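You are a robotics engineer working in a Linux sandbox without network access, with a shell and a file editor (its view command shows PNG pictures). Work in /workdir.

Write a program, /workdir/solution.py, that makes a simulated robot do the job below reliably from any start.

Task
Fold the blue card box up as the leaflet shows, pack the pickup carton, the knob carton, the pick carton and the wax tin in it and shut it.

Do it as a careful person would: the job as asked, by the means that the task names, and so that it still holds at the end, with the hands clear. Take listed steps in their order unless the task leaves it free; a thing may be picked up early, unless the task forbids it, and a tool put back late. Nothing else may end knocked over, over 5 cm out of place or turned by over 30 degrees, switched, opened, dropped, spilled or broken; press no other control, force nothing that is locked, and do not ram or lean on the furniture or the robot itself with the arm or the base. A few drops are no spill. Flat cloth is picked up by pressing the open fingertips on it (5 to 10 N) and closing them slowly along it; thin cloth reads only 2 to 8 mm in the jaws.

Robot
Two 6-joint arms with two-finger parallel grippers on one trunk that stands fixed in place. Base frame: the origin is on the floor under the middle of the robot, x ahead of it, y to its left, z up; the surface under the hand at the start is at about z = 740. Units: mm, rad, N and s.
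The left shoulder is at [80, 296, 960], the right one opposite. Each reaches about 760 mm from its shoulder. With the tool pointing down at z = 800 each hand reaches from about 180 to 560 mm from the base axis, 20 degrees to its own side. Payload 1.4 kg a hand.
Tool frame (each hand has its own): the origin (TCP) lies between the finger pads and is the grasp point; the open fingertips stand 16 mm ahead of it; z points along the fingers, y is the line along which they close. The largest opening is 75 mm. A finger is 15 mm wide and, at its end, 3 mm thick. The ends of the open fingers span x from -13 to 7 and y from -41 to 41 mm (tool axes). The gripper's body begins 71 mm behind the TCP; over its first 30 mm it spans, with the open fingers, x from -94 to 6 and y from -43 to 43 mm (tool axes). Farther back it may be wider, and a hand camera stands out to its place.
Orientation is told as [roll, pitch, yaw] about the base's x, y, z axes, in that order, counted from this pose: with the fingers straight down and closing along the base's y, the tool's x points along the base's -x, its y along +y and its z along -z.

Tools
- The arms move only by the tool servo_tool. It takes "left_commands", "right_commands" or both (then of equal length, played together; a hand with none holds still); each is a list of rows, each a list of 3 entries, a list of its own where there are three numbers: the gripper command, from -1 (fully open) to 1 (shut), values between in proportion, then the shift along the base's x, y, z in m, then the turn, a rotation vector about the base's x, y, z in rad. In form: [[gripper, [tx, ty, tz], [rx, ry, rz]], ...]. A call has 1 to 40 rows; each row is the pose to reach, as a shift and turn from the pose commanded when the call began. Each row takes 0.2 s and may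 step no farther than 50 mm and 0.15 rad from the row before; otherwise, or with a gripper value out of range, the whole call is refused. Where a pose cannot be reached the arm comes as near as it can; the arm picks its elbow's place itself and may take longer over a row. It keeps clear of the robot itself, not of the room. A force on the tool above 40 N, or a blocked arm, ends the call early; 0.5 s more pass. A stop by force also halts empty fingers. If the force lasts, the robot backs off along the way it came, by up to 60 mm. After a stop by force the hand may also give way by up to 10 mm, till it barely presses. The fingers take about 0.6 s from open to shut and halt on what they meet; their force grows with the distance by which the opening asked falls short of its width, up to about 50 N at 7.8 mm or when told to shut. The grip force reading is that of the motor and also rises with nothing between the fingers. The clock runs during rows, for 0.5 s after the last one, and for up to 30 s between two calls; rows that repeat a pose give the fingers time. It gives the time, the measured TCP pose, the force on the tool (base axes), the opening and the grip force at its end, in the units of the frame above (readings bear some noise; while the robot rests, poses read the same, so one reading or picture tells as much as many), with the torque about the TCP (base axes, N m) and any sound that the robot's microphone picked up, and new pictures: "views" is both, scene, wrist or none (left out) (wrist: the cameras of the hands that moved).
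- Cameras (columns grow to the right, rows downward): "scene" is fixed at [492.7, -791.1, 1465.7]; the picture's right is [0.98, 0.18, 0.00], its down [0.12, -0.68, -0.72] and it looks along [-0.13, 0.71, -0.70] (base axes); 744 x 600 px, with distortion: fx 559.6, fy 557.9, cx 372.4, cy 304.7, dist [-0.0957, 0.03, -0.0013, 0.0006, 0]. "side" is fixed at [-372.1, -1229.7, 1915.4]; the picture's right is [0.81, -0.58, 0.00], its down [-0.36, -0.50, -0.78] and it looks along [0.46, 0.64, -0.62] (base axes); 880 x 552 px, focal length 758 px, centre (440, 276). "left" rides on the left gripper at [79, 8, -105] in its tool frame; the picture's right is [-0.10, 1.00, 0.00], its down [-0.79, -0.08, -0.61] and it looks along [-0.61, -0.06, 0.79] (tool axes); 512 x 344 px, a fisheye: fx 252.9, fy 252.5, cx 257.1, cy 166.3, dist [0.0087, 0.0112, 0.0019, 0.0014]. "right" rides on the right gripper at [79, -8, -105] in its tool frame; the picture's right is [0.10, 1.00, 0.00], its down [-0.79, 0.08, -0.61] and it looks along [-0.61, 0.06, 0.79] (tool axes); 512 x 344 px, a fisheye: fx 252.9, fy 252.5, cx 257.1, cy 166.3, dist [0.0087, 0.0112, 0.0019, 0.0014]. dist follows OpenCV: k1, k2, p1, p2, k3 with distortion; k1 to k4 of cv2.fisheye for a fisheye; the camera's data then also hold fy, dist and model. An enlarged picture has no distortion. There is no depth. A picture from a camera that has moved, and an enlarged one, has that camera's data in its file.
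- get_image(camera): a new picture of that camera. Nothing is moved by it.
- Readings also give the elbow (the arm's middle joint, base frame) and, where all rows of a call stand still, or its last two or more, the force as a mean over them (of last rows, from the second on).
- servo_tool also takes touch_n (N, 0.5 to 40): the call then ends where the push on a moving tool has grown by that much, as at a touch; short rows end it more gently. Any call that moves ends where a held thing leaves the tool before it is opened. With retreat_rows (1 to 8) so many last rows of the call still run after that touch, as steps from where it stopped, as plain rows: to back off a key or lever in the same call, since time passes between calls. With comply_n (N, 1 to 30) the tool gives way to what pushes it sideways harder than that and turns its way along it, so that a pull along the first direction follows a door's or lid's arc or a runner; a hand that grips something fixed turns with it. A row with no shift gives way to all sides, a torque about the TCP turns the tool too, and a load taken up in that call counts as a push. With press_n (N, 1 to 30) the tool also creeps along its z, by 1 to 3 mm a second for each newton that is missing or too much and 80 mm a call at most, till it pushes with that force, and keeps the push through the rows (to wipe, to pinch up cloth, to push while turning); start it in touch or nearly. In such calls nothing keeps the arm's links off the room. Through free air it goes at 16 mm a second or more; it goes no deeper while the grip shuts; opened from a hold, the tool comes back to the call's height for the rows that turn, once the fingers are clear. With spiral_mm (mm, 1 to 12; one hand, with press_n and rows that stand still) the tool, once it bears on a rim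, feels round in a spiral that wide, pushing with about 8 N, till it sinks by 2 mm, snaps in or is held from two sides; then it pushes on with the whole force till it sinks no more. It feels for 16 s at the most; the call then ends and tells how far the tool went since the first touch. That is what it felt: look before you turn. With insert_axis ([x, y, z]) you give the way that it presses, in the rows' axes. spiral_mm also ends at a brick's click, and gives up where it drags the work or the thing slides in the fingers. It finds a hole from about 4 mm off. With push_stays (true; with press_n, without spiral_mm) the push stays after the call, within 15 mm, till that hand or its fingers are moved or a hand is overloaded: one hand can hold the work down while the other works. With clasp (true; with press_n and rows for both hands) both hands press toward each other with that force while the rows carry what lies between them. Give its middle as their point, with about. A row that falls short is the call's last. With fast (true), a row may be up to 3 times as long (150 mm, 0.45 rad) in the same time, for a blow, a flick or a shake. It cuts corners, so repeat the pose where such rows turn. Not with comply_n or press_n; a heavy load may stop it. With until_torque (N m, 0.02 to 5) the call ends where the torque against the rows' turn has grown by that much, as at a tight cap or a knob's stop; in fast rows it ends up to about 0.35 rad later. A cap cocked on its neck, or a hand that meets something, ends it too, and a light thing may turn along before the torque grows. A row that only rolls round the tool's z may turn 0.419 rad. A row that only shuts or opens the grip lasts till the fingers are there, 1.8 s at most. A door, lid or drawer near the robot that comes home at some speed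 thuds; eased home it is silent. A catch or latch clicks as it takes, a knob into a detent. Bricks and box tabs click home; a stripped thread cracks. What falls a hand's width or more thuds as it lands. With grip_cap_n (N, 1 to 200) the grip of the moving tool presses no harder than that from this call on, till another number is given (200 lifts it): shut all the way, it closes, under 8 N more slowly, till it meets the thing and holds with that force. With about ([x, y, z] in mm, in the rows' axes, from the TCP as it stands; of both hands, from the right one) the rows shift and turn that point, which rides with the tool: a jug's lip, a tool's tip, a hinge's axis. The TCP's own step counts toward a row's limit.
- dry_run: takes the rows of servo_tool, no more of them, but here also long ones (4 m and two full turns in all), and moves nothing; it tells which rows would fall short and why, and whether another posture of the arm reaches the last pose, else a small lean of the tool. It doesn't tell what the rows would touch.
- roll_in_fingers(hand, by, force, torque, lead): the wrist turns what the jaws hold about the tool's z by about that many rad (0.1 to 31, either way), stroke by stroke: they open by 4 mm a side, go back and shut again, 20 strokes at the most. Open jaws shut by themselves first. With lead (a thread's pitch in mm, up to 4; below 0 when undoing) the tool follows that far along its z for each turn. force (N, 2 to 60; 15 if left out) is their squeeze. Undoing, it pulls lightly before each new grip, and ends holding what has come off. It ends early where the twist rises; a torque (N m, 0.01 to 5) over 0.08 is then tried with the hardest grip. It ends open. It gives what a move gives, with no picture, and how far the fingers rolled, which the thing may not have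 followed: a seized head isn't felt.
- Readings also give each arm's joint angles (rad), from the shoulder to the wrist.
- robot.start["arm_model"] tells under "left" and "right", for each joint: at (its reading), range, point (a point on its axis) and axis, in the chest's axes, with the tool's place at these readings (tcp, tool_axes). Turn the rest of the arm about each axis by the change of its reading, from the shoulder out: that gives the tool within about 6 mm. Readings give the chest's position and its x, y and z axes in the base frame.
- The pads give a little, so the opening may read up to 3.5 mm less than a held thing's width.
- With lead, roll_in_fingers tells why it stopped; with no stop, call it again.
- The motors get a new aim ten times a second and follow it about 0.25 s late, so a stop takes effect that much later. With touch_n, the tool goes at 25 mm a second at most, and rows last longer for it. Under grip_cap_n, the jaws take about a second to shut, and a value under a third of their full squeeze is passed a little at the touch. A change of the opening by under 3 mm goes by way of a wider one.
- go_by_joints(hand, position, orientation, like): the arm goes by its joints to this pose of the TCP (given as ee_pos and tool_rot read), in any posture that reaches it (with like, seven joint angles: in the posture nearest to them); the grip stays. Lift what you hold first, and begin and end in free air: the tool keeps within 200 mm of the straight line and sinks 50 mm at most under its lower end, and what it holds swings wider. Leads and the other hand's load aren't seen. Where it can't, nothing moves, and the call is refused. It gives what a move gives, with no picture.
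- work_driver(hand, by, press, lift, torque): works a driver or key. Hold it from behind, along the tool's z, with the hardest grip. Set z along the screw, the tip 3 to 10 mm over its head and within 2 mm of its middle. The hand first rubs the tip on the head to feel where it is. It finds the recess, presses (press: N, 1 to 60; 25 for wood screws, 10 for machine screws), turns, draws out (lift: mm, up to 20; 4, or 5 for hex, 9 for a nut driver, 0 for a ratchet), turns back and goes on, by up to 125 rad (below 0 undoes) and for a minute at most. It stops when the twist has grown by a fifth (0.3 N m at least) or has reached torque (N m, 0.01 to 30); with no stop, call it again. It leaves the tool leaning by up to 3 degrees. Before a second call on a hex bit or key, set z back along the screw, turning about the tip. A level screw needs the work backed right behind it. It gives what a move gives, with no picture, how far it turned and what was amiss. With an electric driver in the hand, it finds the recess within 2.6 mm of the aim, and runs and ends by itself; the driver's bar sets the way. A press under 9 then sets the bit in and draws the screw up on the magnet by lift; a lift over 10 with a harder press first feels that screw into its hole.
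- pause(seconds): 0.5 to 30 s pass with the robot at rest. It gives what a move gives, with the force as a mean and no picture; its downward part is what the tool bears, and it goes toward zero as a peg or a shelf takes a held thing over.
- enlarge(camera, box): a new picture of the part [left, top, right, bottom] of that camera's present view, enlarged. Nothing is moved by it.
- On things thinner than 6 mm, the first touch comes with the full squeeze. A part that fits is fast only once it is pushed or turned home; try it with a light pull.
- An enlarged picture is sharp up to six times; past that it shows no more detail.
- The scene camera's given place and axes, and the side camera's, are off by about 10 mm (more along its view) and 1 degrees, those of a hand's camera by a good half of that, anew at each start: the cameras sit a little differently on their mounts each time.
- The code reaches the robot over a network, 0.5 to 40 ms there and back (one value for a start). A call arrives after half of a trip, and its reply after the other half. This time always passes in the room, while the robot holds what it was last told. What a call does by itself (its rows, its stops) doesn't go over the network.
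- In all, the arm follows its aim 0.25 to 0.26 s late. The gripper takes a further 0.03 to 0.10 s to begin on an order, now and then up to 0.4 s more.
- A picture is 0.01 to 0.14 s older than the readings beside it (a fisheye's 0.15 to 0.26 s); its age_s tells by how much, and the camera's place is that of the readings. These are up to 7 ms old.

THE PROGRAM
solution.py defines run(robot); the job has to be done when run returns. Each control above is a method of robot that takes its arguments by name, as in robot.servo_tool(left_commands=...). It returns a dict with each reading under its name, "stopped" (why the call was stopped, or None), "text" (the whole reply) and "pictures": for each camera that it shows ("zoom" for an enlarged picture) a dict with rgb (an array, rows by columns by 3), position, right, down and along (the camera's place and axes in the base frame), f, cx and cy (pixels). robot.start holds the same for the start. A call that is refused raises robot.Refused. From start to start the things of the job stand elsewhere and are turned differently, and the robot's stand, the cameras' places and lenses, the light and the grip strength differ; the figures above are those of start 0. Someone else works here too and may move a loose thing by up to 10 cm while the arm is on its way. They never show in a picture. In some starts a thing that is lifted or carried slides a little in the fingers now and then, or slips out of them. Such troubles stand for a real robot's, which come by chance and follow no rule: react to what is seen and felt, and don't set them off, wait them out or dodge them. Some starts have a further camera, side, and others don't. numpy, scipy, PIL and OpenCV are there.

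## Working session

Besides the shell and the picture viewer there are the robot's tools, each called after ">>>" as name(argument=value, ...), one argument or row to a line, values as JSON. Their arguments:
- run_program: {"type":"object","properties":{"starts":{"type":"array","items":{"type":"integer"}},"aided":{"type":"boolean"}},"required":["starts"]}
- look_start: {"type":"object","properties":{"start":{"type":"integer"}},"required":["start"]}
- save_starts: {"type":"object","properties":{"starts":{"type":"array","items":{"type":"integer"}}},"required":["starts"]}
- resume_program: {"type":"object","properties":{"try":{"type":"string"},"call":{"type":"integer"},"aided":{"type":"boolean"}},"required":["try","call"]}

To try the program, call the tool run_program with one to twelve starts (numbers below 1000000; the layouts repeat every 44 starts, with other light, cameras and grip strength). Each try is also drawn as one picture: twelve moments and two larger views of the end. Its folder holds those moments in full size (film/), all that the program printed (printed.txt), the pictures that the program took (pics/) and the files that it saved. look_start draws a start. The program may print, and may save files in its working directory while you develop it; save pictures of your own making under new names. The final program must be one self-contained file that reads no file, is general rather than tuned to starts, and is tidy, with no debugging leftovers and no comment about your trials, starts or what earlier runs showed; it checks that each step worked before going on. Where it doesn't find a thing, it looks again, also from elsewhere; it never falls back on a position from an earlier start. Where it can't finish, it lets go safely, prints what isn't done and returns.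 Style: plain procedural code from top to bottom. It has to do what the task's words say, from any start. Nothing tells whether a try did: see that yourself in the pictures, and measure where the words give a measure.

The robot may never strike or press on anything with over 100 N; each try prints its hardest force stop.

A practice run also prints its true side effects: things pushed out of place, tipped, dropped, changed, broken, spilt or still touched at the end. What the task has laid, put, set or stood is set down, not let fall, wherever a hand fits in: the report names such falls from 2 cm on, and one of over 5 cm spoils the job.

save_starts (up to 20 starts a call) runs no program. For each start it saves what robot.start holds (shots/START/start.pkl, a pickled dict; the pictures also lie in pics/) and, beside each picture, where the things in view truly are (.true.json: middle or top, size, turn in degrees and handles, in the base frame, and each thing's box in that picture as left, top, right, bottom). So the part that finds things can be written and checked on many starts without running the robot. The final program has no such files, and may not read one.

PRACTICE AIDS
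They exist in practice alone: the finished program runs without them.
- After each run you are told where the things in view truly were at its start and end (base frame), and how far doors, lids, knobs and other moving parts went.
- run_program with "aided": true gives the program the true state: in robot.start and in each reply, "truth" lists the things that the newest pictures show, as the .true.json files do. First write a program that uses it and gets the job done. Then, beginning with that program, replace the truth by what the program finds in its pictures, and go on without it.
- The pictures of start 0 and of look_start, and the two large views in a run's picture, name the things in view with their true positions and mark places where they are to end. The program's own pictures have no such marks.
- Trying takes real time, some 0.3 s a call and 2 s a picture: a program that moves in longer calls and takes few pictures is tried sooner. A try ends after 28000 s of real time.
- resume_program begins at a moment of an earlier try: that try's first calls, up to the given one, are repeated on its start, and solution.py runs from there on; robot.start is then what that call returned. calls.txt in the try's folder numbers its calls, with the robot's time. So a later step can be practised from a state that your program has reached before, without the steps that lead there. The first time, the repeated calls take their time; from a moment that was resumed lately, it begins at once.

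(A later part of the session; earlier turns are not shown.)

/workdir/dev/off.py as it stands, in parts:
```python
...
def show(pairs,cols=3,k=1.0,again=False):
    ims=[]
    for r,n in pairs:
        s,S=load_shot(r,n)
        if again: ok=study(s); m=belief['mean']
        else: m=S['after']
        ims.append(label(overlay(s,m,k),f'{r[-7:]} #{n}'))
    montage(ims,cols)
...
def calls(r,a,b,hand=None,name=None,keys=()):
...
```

```bash
cd /workdir/dev; sed -n 371,720p src/9_steps.py; cat src/7_table.py
```

```text
    hand, holder, ear = best.hand, OTHER[best.hand], 'ear' in name
    (u, v), R = best.hold
    hold_down(holder, u, v, R, 14 if ear else 18)
    approach(hand, lambda: fold_way(box, name, best.grasp, over)[0][0])
    before, swing, _, after = fold_way(box, name, best.grasp, over)
    if not ear:
        brace(holder, goal(holder).load[:3] + 2.5 * hinge(box, name)[1][:, 1])
    move(hand, *before)
    settle(hand, 1.5)
    expect(15, {name: 0.62 * (over - 9)})
    if ear:
        expect(5, {PANELS[name].parent: box[PANELS[name].parent]})
        move(hand, *swing, step=12)
        settle(hand, 0, 3)
    else:
        expect(15, {other: -20 for other in carried_by([name]) if 'ear' in other})  # the card under them bends the ears outward
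        move(hand, *swing, step=7)
        overbend(hand, name, best.grasp, over)
    wait(3.5)
    move(hand, *after, step=15)
    let_go(holder)
    look(hand)
    inspect(name)


def fold(name, least, over, most, station):
    """Folds a panel until it stays at `least` degrees, overbending it to between `over` and `most` degrees."""
    before = -99
    for _ in range(6):
        persist(inspect, name)
        missed, before = box[name] < before + 3, box[name]
        if before >= least:
            return
        if 'ear' not in name:
            crease(name, over, station, 18 if missed else 9)
        persist(bend, name, over, station)
        if box[name] > least - 6 and over == most:
            return
        if box[name] > 0.75 * least:
            over = min(most, over + max(5, (least + 4 - box[name]) / 0.62))
    if box[name] < least - 8:
        raise Failure(f'the {name} stays at {box[name]:.0f} degrees')


def fold_sides():
    def cost(name):
        return choose_place(lambda state: plan_crease(state, name, 157), FRONT_STATION)[0]
    for name in sorted(('side-', 'side+'), key=cost):
        fold(name, 86, 157, 164, FRONT_STATION)


def plan_front(state):
    """Rates a place for all the work at the front."""
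    best = plan_roll({**state, 'inner': 15, 'front ear+': 85, 'front ear-': 85})
    for name in ('front ear+', 'front ear-'):
        if best.score > 0 and state[name] < 60:
            best = best._replace(score=min(best.score, plan_fold(state, name, 145).score))
    return best


def fold_front_ears():
    persist(make_room, plan_front, FRONT_STATION)
    crease('inner', None, FRONT_STATION)
    for mark in '+-':
        fold('front ear' + mark, 78, 145, 158, FRONT_STATION)


def seat(mark):
    """Sets a side wall upright, so that its ear is low enough for the front wall's top to pass."""
    best = plan_seat(box, mark)
    if best.score > 0:
        stand_aside(best)
        approach(best.hand, lambda: seat_way(box, mark, best.grasp)[0])
        way = seat_way(box, mark, best.grasp)
        move(best.hand, way[1])
        settle(best.hand, 1.5, 1)
        expect(3, {'side' + mark: 88})
        move(best.hand, *way[2:4], way[3], step=4)
        move(best.hand, *way[4:], step=15)


def roll_front():
    """Raises the front wall and turns the inner wall down over the ears. Tells whether its tabs caught."""
    inspect('front', 'inner')
    if box['front'] < 10:
        crease('inner', None, FRONT_STATION, 7)
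    best = make_room(plan_front, FRONT_STATION)
    if box['front'] < 10:
        for mark in '+-':
            seat(mark)
    (u, v), R = best.hold
    grasp = best.grasp
    hold_down('right', u, v, R, 14)
    approach('left', lambda: shifted(roll_way(box, grasp)[0], 10 * frame(box)[0][:, 1] + 40 * UP))
    way, ahead = roll_way(box, grasp), frame(box)[0][:, 1]
    move('left', shifted(way[0], 10 * ahead))
    settle('left', 2, 1)
    expect(20, {'front': 70, 'inner': 60})
    expect(2, {'top': 55})
    move('left', *way[:7], step=10)
    brace('right', 3 * ahead - 18 * UP)
    for pose in way[7:]:
        move('left', pose, step=10)
    move('left', astride_front(box, grasp, 26, 32, 9), step=5)
    for down in (12, 16, 20):
        move('left', astride_front(box, grasp, 18, 32, down), step=4)
        if true_pose('left').p[2] < goal('left').p[2] + 6:
            break
    let_go('right')
    move('right', shifted(goal('right'), 60 * UP - 90 * ahead))
    caught = squeeze_front(grasp) or squeeze_front(grasp)
    grip('left', 75, 4)
    move('left', shifted(goal('left'), 75 * UP))
    return caught


def squeeze_front(grasp):
    """Squeezes the doubled wall and strokes it downward. Tells whether the inner wall then stays."""
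    move('left', *(astride_front(box, grasp, 17, gap, down) for gap, down in ((26, 8), (21, 5), (14, 2))), step=3)
    grip('left', 0, 5)
    grip('left', 7.5)
    move('left', astride_front(box, grasp, 10, 7.5, 18), astride_front(box, grasp, 4, 7.5, 24), step=3)
    grip('left', 11)
    grip('left', 0, 4)
    for gap in (7, 12):
        grip('left', gap)
        wait(0.5)
    move('left', astride_front(box, grasp, 4, 12), step=3)
    return now['left_finger_force'] < 2.5 and opening('left') < 13.5


def press_front(u):
    """Presses on the doubled front wall, so that its tabs go into their slots."""
    def at(height, down=0.0):
        return fingertip(over_floor(box, u, 77, height), leaning(box, 0, -3), 0, -down * UP)
    approach('left', lambda: at(95))
    move('left', at(63))
    settle('left')
    move('left', at(52), step=4)
    for down in (15, 27):
        move('left', at(54, down), step=4)
    move('left', at(56), step=8)
    move('left', at(95))


def lock_front():
    link['clicks'] = 0
    for _ in range(4):
        if persist(roll_front):
            expect(2, {'front': 90, 'top': 80, 'inner': 100, 'front ear+': 90, 'front ear-': 90, 'side+': 90, 'side-': 90})
            for u in (0, 45, -45):
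                if u == 0 or link['clicks'] < 2:
                    persist(press_front, u)
            if link['clicks']:
                locked.extend(('front', 'top', 'inner', 'front ear+', 'front ear-', 'side+', 'side-'))
                expect(1, dict.fromkeys(locked, 90))
                return
    raise Failure('the tabs do not hold')


def fold_back_ears():
    for mark in '+-':
        fold('back ear' + mark, 83, 150, 162, LID_STATION)


def fold_lid_edges():
    for mark in '+-':
        fold('wing' + mark, 89, 164, 170, LID_STATION)
    fold('flap', 52, 103, 115, LID_STATION)


# ---------------------------------------------------------------- packing and shutting

def plan_lid(state):
    """Rates a place for the work with the lid, for which the arms have little room."""
    off = [abs(state['x'] - LID_STATION['x']), abs(state['y'] - LID_STATION['y']) - 28,
           2.5 * abs(state['turn'] - LID_STATION['turn'])]
    return NO_PLAN._replace(score=16 - max(off))


def swing_back():
    """Swings the back wall up by the flap, far enough for it to stay off the table."""
    make_room(plan_lid, LID_STATION)
    hold_down('left', 0, 10, leaning(box, 0, 0, 28), 15)

    def raised_to(angle):
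        return {**box, 'back': angle, 'lid': angle / 12, 'flap': box['flap'] + 8 - angle / 4}
    approach('right', lambda: pinch_flap(raised_to(box['back'] + 3), 30, 75))
    angles = np.linspace(box['back'] + 3, 58, 11)
    move('right', pinch_flap(raised_to(angles[0]), 30), step=15)
    settle('right', 1.5)
    grip('right', 0, 5)
    up = [pinch_flap(raised_to(angle), 0, force=1.2) for angle in angles[1:]]
    down = [{**box, 'back': angle, 'lid': 1} for angle in (48, 40, 32, 24)]
    expect(8, {'back': 18})
    expect(4, {'lid': 1, 'flap': box['flap']})
    move('right', *up, step=12)
    move('right', *(pinch_flap(state, 0) for state in down), step=12)
    grip('right', 30)
    move('right', pinch_flap(down[-1], 30, 75))
    let_go('left')
    look('right')
    inspect('back')


def raise_back():
    for _ in range(3):
        persist(swing_back)
        if box['back'] > 11:
            return
    raise Failure('the back wall does not stay up')


def pack_all():
    for name in ITEMS:
        persist(pack, name, tries=7)


def lower_lid():
    """The right hand brings the lid over from behind, while the left holds the box by its contents."""
    def state(back, lid):
        return {**box, 'back': max(back, box['back']), 'lid': max(lid, box['lid'])}

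    def push(*corners):
        pairs = [pair for a, b in zip(corners, corners[1:]) for pair in np.linspace(a, b, 6)[1:]]
        move('right', *(behind_lid(state(*pair), 1.3 if pair[0] <= 75 else 1.6) for pair in pairs), step=12)
    hold_down('left', -4, 10, leaning(box, 0, 0, 40), 11, 29)
    approach('right', lambda: shifted(behind_lid(box, 0, 35), 90 * UP - 20 * frame(box)[0][:, 1]))
    ahead = frame(box)[0][:, 1]
    move('right', behind_lid(box, 0, 35), behind_lid(box, 0, 10))
    settle('right', 2, 1)
    push((box['back'], box['lid']), (75, 12), (90, 40))
    way = goal('left')
    move('left', shifted(way, 2 * UP), step=8)
    move('left', shifted(way, 75 * ahead + 52 * UP), shifted(way, 200 * ahead + 70 * UP))
    arms['left']['hold'] = None
    push((90, 40), (90, 52), (90, 66))
    settle('right', 1.5)
    expect(2, {'back': 90})
    expect(4, {'lid': 66})
    expect_slide(4)


def tuck_flap():
    """The left hand takes the lid over, bends the flap in behind the front wall and presses it home."""
    ahead = frame(box)[0][:, 1]
    move('left', shifted(astride_ridge(box, lean=42, gap=75), 90 * ahead + 40 * UP))
    look('left')
    ahead, rest = frame(box)[0][:, 1], box['flap']
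    state = {**box, 'back': 90, 'flap': rest + 2}
    first = astride_ridge(state, lean=42, gap=75, above=5)
    move('left', shifted(first, 15 * ahead + 30 * UP), first)
    settle('left', 1.5)
    move('left', astride_ridge(state, 1.2, lean=42, gap=75), step=5)
    way = behind_lid(state, 0, 3)
    move('right', way, shifted(way, 5 * UP - 60 * ahead), step=12)
    move('right', fingertip(over_floor(box, 0, -120, 130), leaning(box, 0, 0, -25)), behind_box(box, 70), behind_box(box, 8))
    settle('right', 1.5, 1)
    move('right', behind_box(box, -3), behind_box(box, -1, 12), step=4)
    move('right', behind_box(box, -1, 12, 2))
    arms['right']['hold'] = (10, -88)
    astride = astride_ridge(state, 1.2, clear=7)
    leans = np.linspace(42, deg(np.arcsin(-astride.R[:, 2] @ ahead)), 6)[1:]
    move('left', *(astride_ridge(state, 1.2, lean=lean, gap=75) for lean in leans), astride, step=12)
    settle('left', 1.5, 1)
    for flap, lid in ((85, 67), (103, 68), (103, 74), (102, 78)):
        states = states_between(state, {**state, 'flap': flap, 'lid': lid}, 3)
        move('left', *(astride_ridge(each, np.interp(each['lid'], (67, 74, 84), (1.2, 2.2, 4)),
                                     0.077 * (each['flap'] - rest)) for each in states), step=6)
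        state = states[-1]
    gap = goal('left').gap
    move('left', *(astride_ridge(state, 2, lean=lean, gap=wide) for lean, wide in ((35, gap), (20, gap + 4), (8, 58))), step=6)
    move('left', *(astride_ridge({**state, 'lid': lid}, force, lean=8, gap=58) for lid, force in ((86, 3), (90, 4), (91, 8))),
         step=5)
    state['lid'] = 90
    move('left', *(astride_ridge(state, lean=8, gap=58, above=above) for above in (0, 12)), step=4)
    move('left', astride_ridge(state, lean=8, gap=58, above=70))
    let_go('right')
    expect(8, {'back': 90, 'lid': 90})
    expect(2, {'flap': 88})


def shut_once():
    inspect('back', 'lid')
    make_room(plan_lid, LID_STATION)
    lower_lid()
    tuck_flap()
    wait(3)
    inspect('back', 'lid')


def shut():
    for _ in range(4):
        persist(shut_once)
        if box['back'] > 82 and box['back'] + box['lid'] > 174:
            return
        expect(15, {'flap': 65})
        persist(inspect, 'flap')
    raise Failure('the lid does not stay shut')


def withdraw():
    """Sets down what is still carried and takes both hands out of the way."""
    if carrying('left'):
        pose = true_pose('left')
        move('left', shifted(pose._replace(gap=0), (TABLE + 22 - pose.p[2]) * UP), step=8)
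        grip('left', 75)
        back_off()
    for hand in SIDE:
        park(hand)


STEPS = [('finding the things', lambda: persist(survey)), ('the side walls', fold_sides), ('the front ears', fold_front_ears),
         ('the front wall', lock_front), ('the back ears', fold_back_ears), ('the wings and the flap', fold_lid_edges),
         ('the back wall', raise_back), ('packing', pack_all), ('shutting', shut)]


def begin(robot):
    link.update(robot=robot, clicks=0, laden=False, lots=np.random.default_rng(0))
    now.update(robot.start)
    for hand in SIDE:
        arms[hand] = dict(goal=measured(hand), aim=measured(hand), lead=np.zeros(6), offset=np.zeros(6), hold=None)
    start_belief(robot.start)


def run(robot):
    begin(robot)
    for index, (_, step) in enumerate(STEPS):
        try:
            caution.update(DARING)
            step()
        except Failure as reason:
            print(f'Stopped: {reason}. Not done:', ', '.join(name for name, _ in STEPS[index:]))
            break
    try:
        persist(withdraw, tries=3)
    except Failure as reason:
        print(f'The hands could not be parked: {reason}')
# ---------------------------------------------------------------- seeing the table and the spares

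# Length, width and height of each spare, and its place in the box: u, v and turn.
Item = namedtuple('Item', 'length width height slot')
ITEMS = {'pickup carton': Item(82, 46, 26, (8, 0, -90)), 'knob carton': Item(56, 36, 24, (64, 5, -90)),
         'pick carton': Item(50, 38, 18, (-52, 28, 0)), 'wax tin': Item(47, 47, 19, (-52, -33, 0))}
items = {}  # x, y and turn of the spares that are still on the table

CELL = 4.0
MAP_CORNER = np.array([60.0, -780.0])
MAP = np.stack(np.meshgrid(MAP_CORNER[0] + CELL * np.arange(200), MAP_CORNER[1] + CELL * np.arange(350)), -1)


def item_outline(name, place):
    item = ITEMS[name]
    if item.length == item.width:
        corners = np.array([(cos(a), sin(a)) for a in range(0, 360, 20)])
    else:
        corners = np.array([(-1, -1), (1, -1), (1, 1), (-1, 1)])
    return corners * [item.length / 2, item.width / 2] @ spin(2, rad(place[2]))[:2, :2].T + place[:2]


def covered(outlines):
    """The map's cells under these convex outlines."""
    cells = np.zeros(MAP.shape[:2], np.uint8)
    for corners in outlines:
        fill_hull(cells, (corners[:, :2] - MAP_CORNER) / CELL, 1)
    return cells > 0


def footprint(states):
    return covered(outline(state, name) for state in states for name in PANELS)


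def distance_to(cells):
    return CELL * np.minimum(cv2.distanceTransform((~cells).astype(np.uint8), cv2.DIST_L2, 5), 100)


def on_map(values, points):
    return sample(values, (points[..., :2] - MAP_CORNER) / CELL)


def things(but=None):
    """The cells taken by all that lies about, but for the box and the named spare."""
    return room['clutter'] | covered(item_outline(name, place) for name, place in items.items() if name != but)


def hues(shot):
    """Against the table's colour, as logarithms: green over red, blue over red, and brightness."""
    logs = np.log(shot.rgb + 6)
    hue = np.stack([logs[..., 1] - logs[..., 0], logs[..., 2] - logs[..., 0], logs.max(-1)], -1)
    x, y = np.moveaxis(on_plane(camera(shot), 0), -1, 0)
    wood = (shot.seen > 0) & (x > room['near'] + 10) & (x < room['far']) & (np.abs(y + 100) < 450) & (hue[..., 1] < -0.3)
    lens = lenses[shot.hand]
    if wood.sum() > 12000 or 'wood' not in lens:
        lens['wood'] = np.median(hue[wood if wood.any() else shot.seen > 0], 0)
    return np.moveaxis(hue - lens['wood'], -1, 0)


def coloured(name, green, blue, bright):
    """The pixels that have a spare's colour: surely so, and allowing for glare."""
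    tint = green - 0.45 * blue
    if name == 'pickup carton':
        grey = (blue < 1.0) & (np.abs(green - 0.35 * blue) < 0.2)
        black = grey & (blue > -0.3) & (bright < np.where(blue > 0.12, -0.6, -1.05))
        return black, black | grey & (blue > 0.12) & (bright < 0.7 * blue - 0.55)
    if name == 'knob carton':
        return (tint > 0.2) & (blue < -0.1) & (green < 0.25), (tint > np.where(bright > 0.17, 0.03, 0.09)) & (blue < 0.4) & (green < 0.3)
    if name == 'pick carton':
        return [(green > least) & (green - 0.6 * blue > 0.05) & (blue - green < 0.35) for least in (0.35, 0.2)]
    return tint < -0.25, tint < -0.13


def silhouette(cam, name, place, base):
    corners = item_outline(name, place)
    return project(cam, np.array([(*c, TABLE + base + z) for c in corners for z in (0, ITEMS[name].height)]))


def fit_item(shot, name, patch, place, base):
    """Fits a spare's silhouette to a patch of pixels. Gives how well it fits, and the place."""
    cam = camera(shot)
    rows, columns = np.nonzero(patch)
    pad = int(0.6 * max(np.ptp(rows), np.ptp(columns))) + 4
    corner = np.maximum([columns.min() - pad, rows.min() - pad], 0)
    window = np.s_[corner[1]:rows.max() + pad, corner[0]:columns.max() + pad]
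    zoom = max(1, 80 // pad)
    own, seen = (cv2.resize(m[window].astype(np.uint8), None, fx=zoom, fy=zoom, interpolation=cv2.INTER_NEAREST)
                 for m in (patch, shot.seen))

    def overlap(trial):
        mask = np.zeros_like(own)
        fill_hull(mask, (silhouette(cam, name, trial, base) - corner + 0.5) * zoom - 0.5, 1)
        whole, shown, common = (cv2.countNonZero(m) for m in (mask, mask & seen, mask & own))
        return common / (shown + cv2.countNonZero(own) - common) - 0.15 * (1 - shown / max(whole, 1))
    place = max((np.r_[place, turn] for turn in range(0, 180, 15)), key=overlap)
    for step in (6, 6, 3, 3, 1.5, 1.5, 0.7):
        for axis in np.diag([1, 1, 1.5]):
            place = max((place + k * step * axis for k in (0, -1, 1)), key=overlap)
    return overlap(place), place


def foreign(green, blue, bright):
    """The pixels that are not the table, lit or shaded."""
    return (np.abs(green) > 0.17) | (np.abs(blue) > 0.28) | (bright < -1.0)


def patches(mask):
    """The connected parts of a mask, their holes filled."""
    mask = cv2.morphologyEx(mask.astype(np.uint8), cv2.MORPH_CLOSE, np.ones((3, 3)))
    mask = cv2.morphologyEx(ndimage.binary_fill_holes(mask).astype(np.uint8), cv2.MORPH_OPEN, np.ones((4, 4)))
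    _, labels, stats, _ = cv2.connectedComponentsWithStats(mask)
    return [labels == label for label in np.flatnonzero(stats[1:, cv2.CC_STAT_AREA] > 80) + 1]


def find_item(shot, name, base=0.0):
    """How well the picture shows this spare, from 0 to 1, and where."""
    cam, hue = camera(shot), hues(shot)
    ground = on_plane(cam, base + 0.7 * ITEMS[name].height)
    table = (shot.seen > 0) & (ground[..., 0] > room['near'] - 10) & (norm(ground - cam.position[:2], axis=-1) < 560)
    bare = ~foreign(*hue) | (shot.blue > 0.4)
    masks, best = coloured(name, *hue), (0.0, None)
    for patch in (patch & table for mask in masks for patch in patches(mask & table)):
        place = ground[patch].mean(0)
        area = cv2.contourArea(cv2.convexHull(silhouette(cam, name, np.r_[place, 0], base).astype(np.float32)))
        if 0.4 < patch.sum() / area < 1.5 and masks[0][patch].mean() > 0.08 and place[0] > room['near'] + 10:
            rating, place = fit_item(shot, name, patch, place, base)
            away = cv2.distanceTransform((~patch).astype(np.uint8), cv2.DIST_L2, 3) / np.sqrt(area)
            around = bare[(away > 0.15) & (away < 0.35) & (shot.seen > 0)]
            rating *= min(1, around.sum() / (0.65 * around.size + 1))
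            if name in items and norm(place[:2] - items[name][:2]) > 40:
                rating -= 0.3 * on_map(room['clutter'].astype(float), place[None])[0]
            best = max(best, (rating, place), key=lambda found: found[0])
    return best


def map_table(shots):
    """Finds the table's near edge and marks the cells at which the pictures show something else."""
    room.update(near=box['x'] - 100, far=box['x'] + 160)
    ground = np.dstack([MAP, np.full(MAP.shape[:2], TABLE)])
    weights, brightness, odd = [], [], []
    for shot in shots:
        cam, hue = camera(shot), hues(shot)
        pixels = project(cam, ground)
        weights.append(sample(shot.seen, pixels, 0) * (norm(ground - cam.position, axis=-1) / 300) ** -4)
        brightness.append(sample(hue[2], pixels))
        odd.append(sample(foreign(*hue).astype(np.float32), pixels))
    total = np.sum(weights, 0)
    brightness, odd = (np.sum(np.multiply(weights, values), 0) / (total + 1e-9) for values in (brightness, odd))
    x, y = MAP[0, :, 0], MAP[:, 0, 1]
    step = np.where((total[:, 4:] > 0) & (total[:, :-4] > 0), np.clip(brightness[:, 4:] - brightness[:, :-4], -1, 1), 0)
    expected = (x[2:-2] < box['x'] - 80) & (x[2:-2] > box['x'] - 280)
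    room['near'] = x[2 + np.argmax(step[np.abs(y + 100) < 350].mean(0) * expected)]
    clutter = ((odd > 0.55) | (total == 0)) & (distance_to(footprint([box])) > 14) & (MAP[..., 0] > room['near'] + 20)
    room['clutter'] = ndimage.binary_opening(clutter, np.ones((2, 2)))


def sort_clutter():
    """Takes the spares off the map and finds the leaflet's foot."""
    own = distance_to(covered(item_outline(name, place) for name, place in items.items()))
    labels = ndimage.label(room['clutter'])[0]
    small = [label for label in np.unique(labels[own < 10]) if (labels == label).sum() * CELL ** 2 < 16000]
    room['clutter'] &= ~np.isin(labels, small) & (own > 16)
    x, taken = MAP[0, :, 0], room['clutter'][np.abs(MAP[:, 0, 1] - box['y']) < 200].mean(0)
    room['far'] = x[np.argmax((taken > 0.25) & (x > box['x'] + 100) | (x == x[-1]))]
```

```bash
cd /workdir/dev; cat off.py; cat lg.sh; cat x/log.py; ls ../runs | tail; grep -n "" ../runs/094_start10/log.txt | sed -n '/step 8/,$p' | head -80
```

```text
"""offline helpers: loads the sources into this namespace"""
import glob,time,sys,pickle,json,os
exec(''.join(open(f).read() for f in sorted(glob.glob('/workdir/dev/src/[0-9]_*.py'))))
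np.set_printoptions(precision=1,suppress=True,linewidth=170)
def boot(r):
    now.clear(); now.update(r)
    for h in SIDE: arms[h]=dict(goal=measured(h),aim=measured(h),lead=np.zeros(6),offset=np.zeros(6),hold=None)
    start_belief(r)
def truth_of(s):
    T={}
    for f in glob.glob(f'/workdir/shots/{s}/pics/*.true.json'):
        for t in json.load(open(f))['things']: T[t['name']]=t
    return T
def overlay(shot,mean=None,k=1.5,g=0.7):
    mean=belief['mean'] if mean is None else mean
    im=(255*(np.clip(shot.rgb,0,255)/255)**g).astype(np.uint8); im[shot.seen==0]//=2
    im=cv2.resize(im,None,fx=k,fy=k,interpolation=cv2.INTER_CUBIC)
    e=edges_in_view(shot,mean); there=agreement(shot,mean)[2]
    for p,t in zip(e.pixels,there): cv2.circle(im,tuple(np.round((p+.5)*k-.5).astype(int).tolist()),1,(0,255,0) if t else (255,0,0),-1)
    return im
def montage(ims,cols,path='/tmp/m.png'):
    ims=list(ims)
    while len(ims)%cols: ims.append(ims[0]*0)
    cv2.imwrite(path,np.vstack([np.hstack(ims[i:i+cols]) for i in range(0,len(ims),cols)])[...,::-1])
def rundir(r): return glob.glob(f'/workdir/runs/{r}*')[0] if not os.path.isdir(f'/workdir/runs/{r}') else f'/workdir/runs/{r}'
def load_shot(r,k):
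    d=rundir(r); S=pickle.load(open(f'{d}/shot{k:03d}.pkl','rb'))
    if lenses.get('_r')!=d: lenses.update(pickle.load(open(f'{d}/lenses.pkl','rb'))); lenses['_r']=d
    belief.update({a:b.copy() for a,b in S['belief'].items()}); box.update(state_of(belief['mean'])); room.update(S['room'])
    s=Shot(*S['shot']); s=s._replace(others=np.vstack([s.others[:1]]*3+[s.others]+[s.others[-1:]]*(len(BALLS)-3-len(s.others))) if len(s.others)<len(BALLS) else s.others); lenses[s.hand].pop('wood',None)
    if S['wood'] is not None: lenses[s.hand]['wood']=S['wood']
    for h in SIDE: arms[h]=dict(goal=Way(np.zeros(3),np.eye(3),0,S['load']),offset=np.zeros(6),hold=None)
    return coloured_shot(s._replace(rgb=s.rgb.astype(np.float32))),S
def label(im,t):
    cv2.putText(im,t,(4,14),0,0.5,(255,255,0),1); return im
def show(pairs,cols=3,k=1.0,again=False):
    ims=[]
    for r,n in pairs:
        s,S=load_shot(r,n)
        if again: ok=study(s); m=belief['mean']
        else: m=S['after']
        ims.append(label(overlay(s,m,k),f'{r[-7:]} #{n}'))
    montage(ims,cols)
exec(open('/workdir/dev/x/log.py').read().split("def say")[0].split('TRACE=[]')[1])
def T_of(r):
    T={}
    for t in r.get('truth',[]):
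        n=t['name']
        if n=='blue card box': T.update(x=t['centre'][0],y=t['centre'][1],turn=wrapped(t['yaw']+180))
        elif 'now' in t and 'blue' in n: T[AB[n[14:]]]=t['now']
        elif n in ITEMS: T[n]=np.r_[t['centre'],t['yaw']]
    return T
_TR={}
def trace(r):
    if r not in _TR: _TR[r]={t['n']:t for t in pickle.load(open(rundir(r)+'/trace.pkl','rb'))}
    return _TR[r]
def at_call(r,n):
    t=trace(r)[n]; now.clear(); now.update(t['r']); box.update(t['box'])
    for h in SIDE: arms[h]={a:Way(*b) if a in('goal','aim') else b for a,b in t['arms'][h].items()}
    return t
def calls(r,a,b,hand=None,name=None,keys=()):
    for n in range(a,b+1):
        if n not in trace(r): continue
        t=at_call(r,n); T=T_of(now); hs=[h for h in SIDE if h+'_commands' in t['k']] or ([hand] if hand else [])
        for h in hs:
            if hand and h!=hand: continue
            o,ax=hinge(box,name) if name else frame(box)[::-1]
            def loc(w): return (w.p+w.R@TIP-o)@ax
            g,m=goal(h),true_pose(h)
            print(n,h[0],t['k'].get(h+'_commands',t['name']),'goal',loc(g),f'g{g.gap:.0f}','load',g.load[:3]@ax,'err',loc(m)-loc(g),'rot',deg(to_rotvec(m.R@g.R.T))@ax,f"gap {m.gap:.1f} ff {now[h+'_finger_force']:.1f} F",np.array(now[h+'_wrist_force'])@ax,*[f'{short(k)}={T[k]:.0f}' for k in keys if k in T],(now.get('stopped') or '')[:40])
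#!/bin/bash
# brief log
grep -v -e 'choose_place -> 0' -e ' crease ' -e 'hold_down' /workdir/runs/$1/log.txt | grep -v -E 'look#[0-9]+. ok [0-9/]+ [-0-9(+)]+ [-0-9(+)]+ [-0-9(+)]+$' | sed -E 's/\(375 -120 2\)//; s/\(368 -60 8\)//; s/hand: //; s/ +/ /g' | cut -c1-170
# ---- development logging
import pickle,time,traceback,base64
DEV=dict(n=0,depth=0,shots=0,stop=None,resume=None); LOG=open('log.txt','w'); TRACE=[]
AB={'right side':'side-','left side':'side+','right front ear':'front ear-','left front ear':'front ear+','right back ear':'back ear-','left back ear':'back ear+','front wall':'front','wall top':'top','inner wall':'inner','back wall':'back','lid':'lid','right lid wing':'wing-','left lid wing':'wing+','lid flap':'flap'}
SH={'side':'S','front ear':'FE','back ear':'BE','wing':'W','front':'FW','top':'WT','inner':'IW','back':'BW','lid':'LID','flap':'FL'}
def short(n): b=n.rstrip('+-'); return SH.get(b,b)+n[len(b):]
def say(*a): print(f"{DEV['n']:4d} {now.get('time',0):5.0f}",' '*DEV['depth']+' '.join(map(str,a)),file=LOG,flush=True)
def truth():
    T={}
    for t in now.get('truth',[]):
        n=t['name']
        if n=='blue card box': T.update(x=t['centre'][0],y=t['centre'][1],turn=wrapped(t['yaw']+180))
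        elif 'now' in t and 'blue' in n: T[AB[n[14:]]]=t['now']
        elif n in ITEMS: T[n]=np.r_[t['centre'],t['yaw']]
    return T
class Spy:
    def __init__(s,r): s.r=r; s.start=r.start; s.Refused=r.Refused
    def __getattr__(s,name):
        def call(**k):
            r=getattr(s.r,name)(**k); DEV['n']+=1
            TRACE.append(dict(n=DEV['n'],name=name,k={a:(len(b) if isinstance(b,list) else b) for a,b in k.items()},arms={h:dict(arms[h]) for h in arms},box=dict(box),r={a:b for a,b in r.items() if a!='pictures'}))
            t=r['text']
            if r.get('stopped'): say('STOP',r['stopped'][:130])
            for w in ('click','thud','crack','would meet','short of','could not'):
                if w in t: i=t.index(w); say('TEXT',t[max(0,i-50):i+50].replace('\n',' '))
            return r
        return call
def fmt(a):
    if isinstance(a,Plan): return f'P({a.score:.0f} {a.grasp} {a.hold and a.hold[0]})'.replace("'",'')
    if isinstance(a,dict): return '('+' '.join(f'{a[k]:.0f}' for k in ('x','y','turn'))+')' if 'turn' in a else str(a).replace("'",'')
    if isinstance(a,(float,np.floating)): return f'{a:.0f}'
    if isinstance(a,np.ndarray): return str(a.round()) if a.size<5 else '.'
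    if isinstance(a,tuple): return ' '.join(map(fmt,a))
    return '.' if callable(a) or isinstance(a,list) else str(a)
def traced(name,result=False,quiet=False):
    f=globals()[name]
    def g(*a,**k):
        if not quiet: say(name,*map(fmt,a))
        DEV['depth']+=1; t=time.process_time()
        try:
            r=f(*a,**k)
            if result: say(name+' ->',fmt(r),f'{time.process_time()-t:.0f}s')
            return r
        except (Setback,Failure) as e:
            if not hasattr(e,'told'): e.told=1; say('!!',type(e).__name__,str(e)[:130])
            raise
        finally: DEV['depth']-=1
    globals()[name]=g
for n_ in 'fold crease lift bend move_box put_aside drag_nearer pack pick_up put_down sight roll_front seat press_front swing_back lower_lid tuck_flap back_off hold_down'.split(): traced(n_)
for n_ in 'choose_place make_room squeeze_front'.split(): traced(n_,True,True)
for n_ in 'approach inspect travel'.split(): traced(n_,False,True)
_study,_find,_over=study,find_item,overbend
def overbend(hand,name,grasp,over):
    n=DEV['n']; _over(hand,name,grasp,over); say('overbend',DEV['n']-n,'calls',f'{norm(goal(hand).load[:3]):.0f}N','true',fmt(truth().get(name)))
def study(shot):
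    b0={k:v.copy() for k,v in belief.items()}; box0=dict(box); t=time.process_time(); ok=_study(shot); T=truth(); DEV['shots']+=1
    pickle.dump(dict(shot=tuple(shot._replace(rgb=shot.rgb.round().astype(np.uint8),blue=None,contrast=None,seen=None)),belief=b0,after=belief['mean'].copy(),load=goal(shot.hand).load,T=T,n=DEV['n'],room={k:room[k] for k in ('near','far')},wood=lenses[shot.hand].get('wood')),open(f"shot{DEV['shots']:03d}.pkl",'wb'))
    _,w,th=agreement(shot,belief['mean'])
    pos=' '.join(f"{box[k]:.0f}"+(f"({box[k]-T[k]:+.0f})" if k in T else '') for k in ('x','y','turn'))
    ang=[f"{short(k)}={box[k]:.0f}"+('?' if doubt(k)>3.5 else '')+(f"/{T[k]:.0f}" if k in T else '') for k in FOLDS if abs(box[k]-box0[k])>2.5 or doubt(k)>3.5 or b0['cov'][3+FOLDS.index(k),3+FOLDS.index(k)]>12 or k in T and abs(T[k]-box[k])>3]
    say(f"look#{DEV['shots']}{shot.hand[0]}",'ok' if ok else 'BAD',f'{(w*th).sum():.0f}/{w.sum():.0f}',pos,*ang); return ok
def find_item(shot,name,base=0.0):
    r=_find(shot,name,base); T=truth()
    if DEV['shots']>12: say('item',name,f'{r[0]:.2f}',fmt(r[1]),fmt(T.get(name)))
    return r
def snapshot(k):
    pickle.dump(dict(k=k,n=DEV['n'],shots=DEV['shots'],belief=belief,arms={h:{a:tuple(b) if isinstance(b,Way) else b for a,b in arms[h].items()} for h in arms},box=box,items=items,room=room,locked=locked,wood={h:lenses[h].get('wood') for h in SIDE},lots=link['lots']),open(f'state{k}.pkl','wb'))
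def run(robot):
    t0=time.process_time(); spy=Spy(robot); first=0
    if DEV['resume'] and robot.start['time']>1:
        now.update(robot.start); P={}
        for h,l in pickle.loads(base64.b64decode(DEV['lenses'])).items():
            m=measured(h); A=m.R@l['axes']
            P[h]=dict(position=m.p+m.R@l['at'],right=A[:,0],down=A[:,1],along=A[:,2],f=l['focal'][0],fy=l['focal'][1],cx=l['centre'][0],cy=l['centre'][1],dist=l['dist'],rgb=np.zeros((344,512,3)))
        spy.start={**robot.start,'pictures':P}
    begin(spy)
    pickle.dump({h:{k:v for k,v in lenses[h].items()} for h in SIDE},open('lenses.pkl','wb'))
    if DEV['resume'] and robot.start['time']>1:
        S=pickle.loads(base64.b64decode(DEV['resume'])); first=S['k']; DEV.update(n=S['n'],shots=S['shots']); link['lots']=S['lots']; locked.extend(S.get('locked',[]))
        for a,b in ((belief,'belief'),(box,'box'),(items,'items'),(room,'room')): a.update(S[b])
        for h in SIDE:
            arms[h]={a:Way(*b) if a in('goal','aim') else b for a,b in S['arms'][h].items()}
            if S['wood'][h] is not None: lenses[h]['wood']=S['wood'][h]
    try:
        for k,(name,step) in enumerate(STEPS):
            if k<first: continue
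            if k==DEV['stop']: break
            if k: snapshot(k)
            say('==',k,name,f'cpu {time.process_time()-t0:.0f}'); caution.update(DARING); step()
            if k==0: say('room',room['near'],room['far'],*[n[:6]+fmt(p) for n,p in items.items()])
        else: k+=1
        snapshot(k); print('reached',k); persist(withdraw)
    except Failure as e: print('FAILED in',k,e)
    except Exception: say(traceback.format_exc()); print('CRASH in',k,traceback.format_exc()[-400:])
    finally:
        pickle.dump([{**t,'arms':{h:{a:tuple(b) if isinstance(b,Way) else b for a,b in x.items()} for h,x in t['arms'].items()}} for t in TRACE],open('trace.pkl','wb'))
091_start0
091_start10
091_start5
091_start7
092_start0
092_start10
092_start3
092_start7
093_start10
094_start10
```

```bash
cd /workdir/dev; sed -n '/== 8/,$p' ../runs/094_start10/log.txt | cut -c1-150 | head -40; python3 -c "
exec(open('off.py').read())
calls('094_start10',674,725,None,None,['back','lid','flap'])
" | cut -c1-260
```

```text
 673  1231 == 8 shutting cpu 32
 673  1231   choose_place -> 0 (371 -64 8) 0s
 673  1231  make_room -> P(13 None None) 0s
 673  1231 lower_lid
 673  1231  hold_down left -4 10 . 11 29
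 676  1243    look#111l ok 84/105 372(+6) -65(+9) 8(+1) BE-=98/84
 680  1249   look#112r ok 135/166 372(+6) -66(+8) 8(+1) BE-=98/84
 688  1266 tuck_flap
 690  1268  look#113l BAD 6/34 372(+6) -66(+8) 8(+1) LID=66?/66 BE-=98/90
 711  1303  look#114r BAD 19/93 372(+6) -66(+8) 8(+1) BW=90?/87 LID=90?/66 FL=88/39
 713  1307  look#115r BAD 10/77 372(+6) -66(+8) 8(+1) BW=90?/86 LID=90?/66 FL=88/39 BE-=98/90
 715  1311  look#116r BAD 7/92 372(+6) -66(+8) 8(+1) BW=90?/85 LID=90?/67 FL=88?/39 BE+=87?/89 W+=87?/88 BE-=98?/90 W-=96?/96
 717  1316  look#117r BAD 8/73 372(+6) -66(+8) 8(+1) BW=90?/85 LID=90?/67 FL=88?/39 BE+=87? W+=87?/88 BE-=98?/90 W-=96?/96
 719  1320  look#118r ok 53/124 367(+1) -39(+35) 9(+2) BW=90? LID=101?/67 FL=88?/39 BE+=87?/89 W+=87?/88 BE-=98? W-=96?/96
 721  1326  look#119r ok 22/40 369(+2) -39(+35) 9(+2) BW=48?/85 LID=102?/67 FL=88?/39 BE+=87?/89 W+=87?/88 BE-=98?/90 W-=96?/96
 723  1334  look#120r ok 67/80 366(-1) -42(+32) 9(+2) BW=55 LID=94/67 FL=35/39 BE+=87?/89 W+=87?/88 BE-=98?/90 W-=96?/96
 725  1339  look#121l BAD 7/68 366(+7) -42(+39) 9(-4) LID=94/56 FL=65?/39 BE+=87? W+=87?/88 BE-=98?/89 W-=96?/96
 727  1344  look#122l BAD 6/60 366(+8) -42(+39) 9(-5) LID=94/50 FL=65?/48 BE+=87? W+=87?/88 BE-=98?/90 W-=96?/96
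 729  1349  look#123l BAD 1/74 366(+8) -42(+39) 9(-5) BW=55?/51 LID=94?/50 FL=65?/48 BE+=87? W+=87?/88 BE-=98?/90 W-=96?/96
 731  1355  look#124r BAD 3/78 366(-43) -42(-37) 9(+3) BW=55?/47 LID=94?/70 FL=65?/53 BE+=87?/100 W+=87?/88 BE-=98?/98 W-=96?/96
 733  1362  look#125l BAD 1/76 366(-43) -42(-38) 9(+3) BW=55?/48 LID=94?/71 FL=65?/51 BE+=87? W+=87?/92 BE-=98?/113 W-=96?/96
 735  1366  look#126r ok 106/142 411(+2) 4(+9) 8(+2) BW=52/51 LID=122/50 FL=14/48 BE+=88 W+=87?/96 BE-=98?/98 W-=80/96
 735  1366   choose_place -> 0 (368 -60 8) 2s
 735  1366  move_box (368 -60 8)
 738  1383    look#127r BAD 3/78 411(+38) 4(-62) 8(+12) BW=52/65 LID=122/59 FL=14/48 BE+=88/108 W+=87?/96 BE-=98?/109 W-=80/96
 738  1383    !! Setback the box is not as expected
 738  1383 back_off
 744  1391  look#128r BAD 0/96 411(+41) 4(-63) 8(+13) BW=52/57 LID=122/55 FL=14/48 W+=87?/96 BE-=98?/98 W-=80/96
 746  1395  look#129r BAD 7/146 411(+41) 4(-63) 8(+13) BW=52/57 LID=122/55 FL=14/47 W+=87?/96 BE-=98?/98 W-=80/96
 748  1399  look#130r BAD 0/149 411(+28) 4(-59) 8(+8) BW=52?/51 LID=122?/50 FL=14?/47 BE+=88? W+=87?/96 BE-=98?/98 W-=80?/96
 750  1404  look#131r ok 28/32 385(+2) 71(+8) 1(+1) BW=52?/51 LID=50/50 FL=14?/47 BE+=88?/87 W+=87?/96 BE-=98?/98 W-=80?/96
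 752  1410  look#132l ok 97/138 384(+1) 71(+8) 1(+1) BW=52? FL=51/47 BE+=88 W+=96/96 BE-=98?/98 W-=99/96
 754  1414  look#133l ok 131/179 384(+1) 71(+8) 2(+2) BW=51/51 BE-=99/98
 754  1414   choose_place -> 1 (368 -60 8) 3s
 754  1414  move_box (368 -60 8)
 757  1427    look#134r BAD 1/25 384(+1) 71(+8) 2(+2)
 757  1427    !! Setback the box is not as expected
 757  1427 back_off
 763  1436  look#135r ok 105/147 385(+2) 72(+9) 2(+2)
 763  1436   choose_place -> 1 (368 -60 8) 3s
674 l 40 goal [-4.  10.  72.5] g0 load [0. 0. 0.] err [-13.2   3.4   5.3] rot [  6.3 -15.4 -23.7] gap 0.0 ff 42.6 F [ 5.5 -7.2 -0.9] BW=14 FL=53 
675 l 9 goal [-4.  10.  72.5] g0 load [0. 0. 0.] err [ 1.1 -0.   2.2] rot [-0.1 -0.4 -0.2] gap 0.0 ff 42.1 F [ 1.  -0.9  2.9] BW=14 FL=53 
676 l 1 goal [-4.  10.  72.5] g0 load [0. 0. 0.] err [ 1. -0.  2.] rot [-0.1 -0.3  0. ] gap 0.0 ff 42.4 F [ 0.7 -0.5  2.7] BW=14 FL=53 
677 l 2 goal [-4.  10.  34.5] g0 load [0. 0. 0.] err [-1.4  1.4 -0.4] rot [ 0.3  0.1 -0.1] gap 0.0 ff 42.3 F [-1.4  1.6  3.3] BW=14 LID=-1 
678 l 7 goal [-4.  10.  25.5] g0 load [  0.    0.  -10.4] err [-2.   2.2 -0.2] rot [ 0.1  0.4 -0.1] gap 0.0 ff 42.6 F [-3.4  2.8 11.4] BW=14 LID=-1 
679 r 7 goal [ -35.  -331.3  101.3] g0 load [0. 0. 0.] err [ 0.6 -0.4  0.6] rot [-0.2 -0.2 -0.2] gap 0.0 ff 37.4 F [-6.9  6.6  0.3] BW=14 FL=53 
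680 r 1 goal [ -35.  -331.3  101.3] g0 load [0. 0. 0.] err [ 0.7 -0.5  0.5] rot [-0.2 -0.2 -0.1] gap 0.0 ff 37.7 F [-3.6  4.   0. ] BW=14 FL=53 
681 r 5 goal [ -35.  -289.1   22.9] g0 load [0. 0. 0.] err [-0.9  1.6 -2.2] rot [-0.1  0.2  0.2] gap 0.0 ff 37.0 F [ 5.  -4.4 -2.7] LID=-1 FL=53 
682 r 1 goal [ -35.  -289.1   22.9] g0 load [0. 0. 0.] err [-1.5  0.9 -0.9] rot [-0.1  0.2  0. ] gap 0.0 ff 37.3 F [-0.9  0.5 -2.3] LID=-1 FL=53 
683 r 34 goal [-35.    1.8 156.9] g0 load [-0.   1.2 -1. ] err [ 0.5 -0.4 -1.2] rot [-0.3  0.1  0.4] gap 0.0 ff 37.9 F [ 0.6 -1.4  3. ] BW=90 LID=39 FL=53 
684 l 4 goal [-4.7 11.6 27.5] g0 load [0. 0. 0.] err [-0.1  0.5  1.7] rot [-0.8  0.5  0.1] gap 0.0 ff 42.7 F [-3.3  1.8  2.1] BW=90 LID=39 FL=53 
685 l 9 goal [ -4.7 211.6  95.5] g0 load [0. 0. 0.] err [ 0.   0.3 -2.1] rot [0.3 0.1 0.2] gap 0.0 ff 42.7 F [ 4.3 -1.7 -0.4] BW=90 LID=39 FL=53 
686 r 10 goal [-35.   39.2 109.1] g0 load [-0.   0.7 -1.5] err [ 0.2  0.3 -1.7] rot [-0.5 -0.2  0.3] gap 0.0 ff 38.0 F [ 1.6 -0.5  3.3] LID=66 FL=53 
687 r 1 goal [-35.   39.2 109.1] g0 load [-0.   0.7 -1.5] err [ 0.2  0.  -2.6] rot [-0.2 -0.1 -0. ] gap 0.0 ff 37.3 F [1.6 0.6 2.5] LID=66 FL=53 
688 r 1 goal [-35.   39.2 109.1] g0 load [-0.   0.7 -1.5] err [ 0.2  0.  -2.5] rot [-0.2 -0.1 -0. ] gap 0.0 ff 37.2 F [1.6 0.1 1.8] LID=66 FL=53 
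689 l 3 goal [ 45.  152.8 121.4] g75 load [0. 0. 0.] err [-1.1 -0.1 -0.9] rot [ 0.1 -0.1  0.1] gap 75.0 ff 0.0 F [-7.1  2.1  0.5] LID=66 FL=53 
690 l 1 goal [ 45.  152.8 121.4] g75 load [0. 0. 0.] err [-0.7 -0.3 -0.9] rot [0.2 0.  0. ] gap 75.0 ff 0.0 F [-4.5  2.4  0. ] BW=90 LID=66 FL=53 
691 l 5 goal [45.  60.8 86. ] g75 load [0. 0. 0.] err [-1.6  0.6 -0.6] rot [-0.   0.  -0.1] gap 75.0 ff 0.0 F [-5.7  6.2  1.7] LID=66 FL=53 
692 l 1 goal [45.  60.8 86. ] g75 load [0. 0. 0.] err [-0.4  0.  -0.7] rot [-0.2 -0.  -0.2] gap 75.0 ff 0.0 F [-3.8  3.7  1.5] LID=66 FL=53 
693 l 1 goal [45.  62.8 81.4] g75 load [ 0.   0.5 -1.1] err [ 1.1  1.9 -3.9] rot [0.9 0.1 0.3] gap 75.0 ff 0.0 F [0.  0.  3.5] LID=67 FL=53 
694 r 7 goal [-35.  -22.  116.9] g0 load [0. 0. 0.] err [-1.4  0.6 -0.2] rot [ 0.6  0.5 -0.2] gap 0.0 ff 37.7 F [ 3.4  1.2 -1.5] BW=90 LID=67 FL=53 
695 r 10 goal [ 10.  -89.8   6.5] g0 load [0. 0. 0.] err [-0.5  0.9 -0. ] rot [-0.1  0.2  0.1] gap 0.0 ff 37.4 F [ 0.1 -0.6  2.4] BW=90 LID=67 FL=53 
696 r 7 goal [ 10.  -88.5  -2.5] g0 load [  0.   0. -12.] err [-0.5 -2.4  1.1] rot [-0.7  0.1  0.1] gap 0.0 ff 37.2 F [-1.1 -1.7 14.1] BW=90 LID=67 FL=53 
697 r 1 goal [ 10.  -88.5  -2.5] g0 load [ -0.   2. -12.] err [-0.6 -1.2  1.4] rot [-0.5  0.2  0.1] gap 0.0 ff 37.6 F [ 1.4 -3.5 14.2] BW=90 LID=67 FL=53 
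698 l 12 goal [ 45.   62.1 106.5] g54 load [ 0.   0.5 -1.1] err [-1.   5.4 -1.3] rot [1.2 0.5 0. ] gap 54.5 ff 0.2 F [-8.4  9.1 -1.6] BW=90 LID=68 FL=52 
699 l 1 goal [ 45.   62.1 106.5] g54 load [ 0.   0.5 -1.1] err [-0.5  0.9 -0.9] rot [ 0.4  0.  -0.1] gap 54.5 ff 0.0 F [-0.4  1.3  1.2] BW=90 LID=67 FL=52 
700 l 7 goal [45.  55.6 95.4] g44 load [-0.  -1.7 -2.2] err [-0.8  5.4 -8.4] rot [1.6 0.2 0.1] gap 43.5 ff 0.4 F [ 6.4 -3.1  0.1] BW=90 LID=73 FL=69 
701 l 3 goal [45.  51.8 91.2] g38 load [-0.  -3.3 -1.8] err [-1.   5.3 -7.2] rot [1.4 0.4 0.1] gap 38.1 ff 1.3 F [ 6.  -1.2  0.9] BW=90 LID=73 FL=89 
702 l 3 goal [45.  55.  77.1] g38 load [ 0.  -3.2 -2.3] err [-1.2  2.8  6.8] rot [-1.   2.2  0.3] gap 37.9 ff 0.0 F [5.2 4.5 8.1] BW=90 LID=73 FL=90 
703 l 3 goal [45.  56.6 67.5] g38 load [-0.  -3.1 -2.9] err [-0.9  2.4 15.8] rot [-1.8  2.1  0. ] gap 37.8 ff 0.1 F [ 0.5  7.3 11.9] BW=90 LID=73 FL=90 
704 l 8 goal [45.  72.2 77.1] g58 load [-0.   0.4 -2. ] err [-1.3  1.8 -4.6] rot [ 0.5 -0.1 -0.2] gap 58.5 ff 0.3 F [-7.4  6.5  1.4] BW=90 LID=80 FL=53 
705 l 8 goal [45.  75.3 48.3] g58 load [ 0.  -0.1 -8. ] err [-0.1  2.2  4.7] rot [0.2 0.1 0.1] gap 58.4 ff 0.0 F [ 1.8 -2.  12.4] BW=90 LID=88 FL=19 
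706 l 6 goal [45.  75.3 62.6] g58 load [0. 0. 0.] err [-0.2  0.1 -0.9] rot [-0.   0.3 -0. ] gap 58.4 ff 0.1 F [ 4.6 -3.1 -2. ] BW=90 LID=85 FL=37 
707 l 2 goal [ 45.   75.3 120.6] g58 load [0. 0. 0.] err [ 0.7  0.9 -1.8] rot [-0.1  0.2  0.1] gap 58.4 ff 0.1 F [-0.8  0.5 -3.7] BW=90 LID=62 FL=39 
708 r 6 goal [ 10.  -88.5   7.5] g0 load [0. 0. 0.] err [-3.  -1.7 -3.4] rot [-0.6  0.7  0.1] gap 0.0 ff 37.3 F [ 5.2  1.4 -4. ] BW=88 LID=64 FL=39 
710 r 8 goal [-19.1 -36.4 169. ] g0 load [0. 0. 0.] err [-1.3 -0.1 -0.8] rot [0.1 0.2 0.2] gap 0.0 ff 38.0 F [ 0.6 -0.8 -0.2] BW=87 LID=66 FL=39 
711 r 1 goal [-19.1 -36.4 169. ] g0 load [0. 0. 0.] err [-1.3  0.1 -0.7] rot [0.1 0.2 0.2] gap 0.0 ff 37.6 F [2.9 0.3 0.1] BW=87 LID=66 FL=39 
712 r 5 goal [-19.2  -7.7  98.6] g0 load [0. 0. 0.] err [-0.1 -0.4 -0.5] rot [ 0.  -0.1 -0.2] gap 0.0 ff 37.3 F [ 0.4 -0.3  2.7] BW=86 LID=66 FL=39 
713 r 1 goal [-19.2  -7.7  98.6] g0 load [0. 0. 0.] err [-0.2 -0.2 -0.5] rot [ 0.1 -0.1 -0.2] gap 0.0 ff 37.4 F [-0.3 -0.6  2.4] BW=86 LID=66 FL=39 
714 r 8 goal [-13. -44. 116.] g0 load [0. 0. 0.] err [-0.3 -1.5 -0.5] rot [-0.2  0.2 -0.1] gap 0.0 ff 37.8 F [ 2.8  0.6 -0.7] BW=86 LID=67 FL=39 
715 r 1 goal [-13. -44. 116.] g0 load [0. 0. 0.] err [-0.3 -1.6 -0.5] rot [-0.2  0.2 -0.1] gap 0.0 ff 37.4 F [ 3.9 -0.4 -0.9] BW=85 LID=67 FL=39 
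716 r 3 goal [ -0.8 -49.2 143.7] g0 load [0. 0. 0.] err [-1.2 -0.9 -1.5] rot [-0.   0.3  0. ] gap 0.0 ff 37.4 F [-6.4  0.3 -0.7] BW=85 LID=67 FL=39 
717 r 1 goal [ -0.8 -49.2 143.7] g0 load [0. 0. 0.] err [-1.  -0.8 -1.5] rot [ 0.   0.2 -0.1] gap 0.0 ff 37.7 F [-4.8  1.3 -0.7] BW=85 LID=67 FL=39 
718 r 5 goal [-57.2  10.5 189.8] g0 load [0. 0. 0.] err [-0.6 -1.  -0.6] rot [0.1 0.1 0.2] gap 0.0 ff 37.1 F [3.7 0.5 0.3] LID=67 FL=39 
719 r 1 goal [-57.2  10.5 189.8] g0 load [0. 0. 0.] err [-0.9 -0.6 -0.7] rot [0.1 0.1 0.2] gap 0.0 ff 37.1 F [4.4 1.5 1. ] LID=67 FL=39 
720 r 8 goal [  11.9 -105.4   96.7] g0 load [0. 0. 0.] err [-0.7 -1.2 -0.9] rot [-0.1  0.2  0. ] gap 0.0 ff 36.9 F [-7.3 -0.2  0.5] BW=85 LID=67 FL=39 
721 r 1 goal [  11.9 -105.4   96.7] g0 load [0. 0. 0.] err [-0.7 -1.3 -0.9] rot [-0.1  0.2 -0. ] gap 0.0 ff 38.0 F [-5.5  0.8  0.7] BW=85 LID=67 FL=39 
722 r 17 goal [ -70.7 -123.6  199.7] g0 load [0. 0. 0.] err [-0.   0.4  0.5] rot [ 0.  -0.2  0.2] gap 0.0 ff 37.4 F [ 3.5 -0.2  2.3] LID=67 FL=39 
723 r 1 goal [ -70.7 -123.6  199.7] g0 load [0. 0. 0.] err [-0.   0.4  0.5] rot [ 0.1 -0.2  0.1] gap 0.0 ff 37.7 F [ 4.5 -0.7  1.8] LID=67 FL=39 
724 l 8 goal [ -8.2  -1.7 176.4] g58 load [0. 0. 0.] err [ 2.5  0.6 -2.8] rot [ 0.4 -0.3 -0.4] gap 57.5 ff 0.1 F [-0.9  2.2 -3.4] LID=56 FL=39 
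725 l 1 goal [ -8.2  -1.7 176.4] g58 load [0. 0. 0.] err [ 2.5  0.4 -2.8] rot [ 0.3 -0.4 -0.3] gap 57.5 ff 0.1 F [ 0.5  0.2 -2.1] LID=56 FL=39 
```

```bash
cd /workdir/dev; python3 -c "
exec(open('off.py').read())
show([('094_start10',n) for n in (113,114,115,116,118,120,121,126,132)],3,1.0)
"
```

```text
(no output)
```

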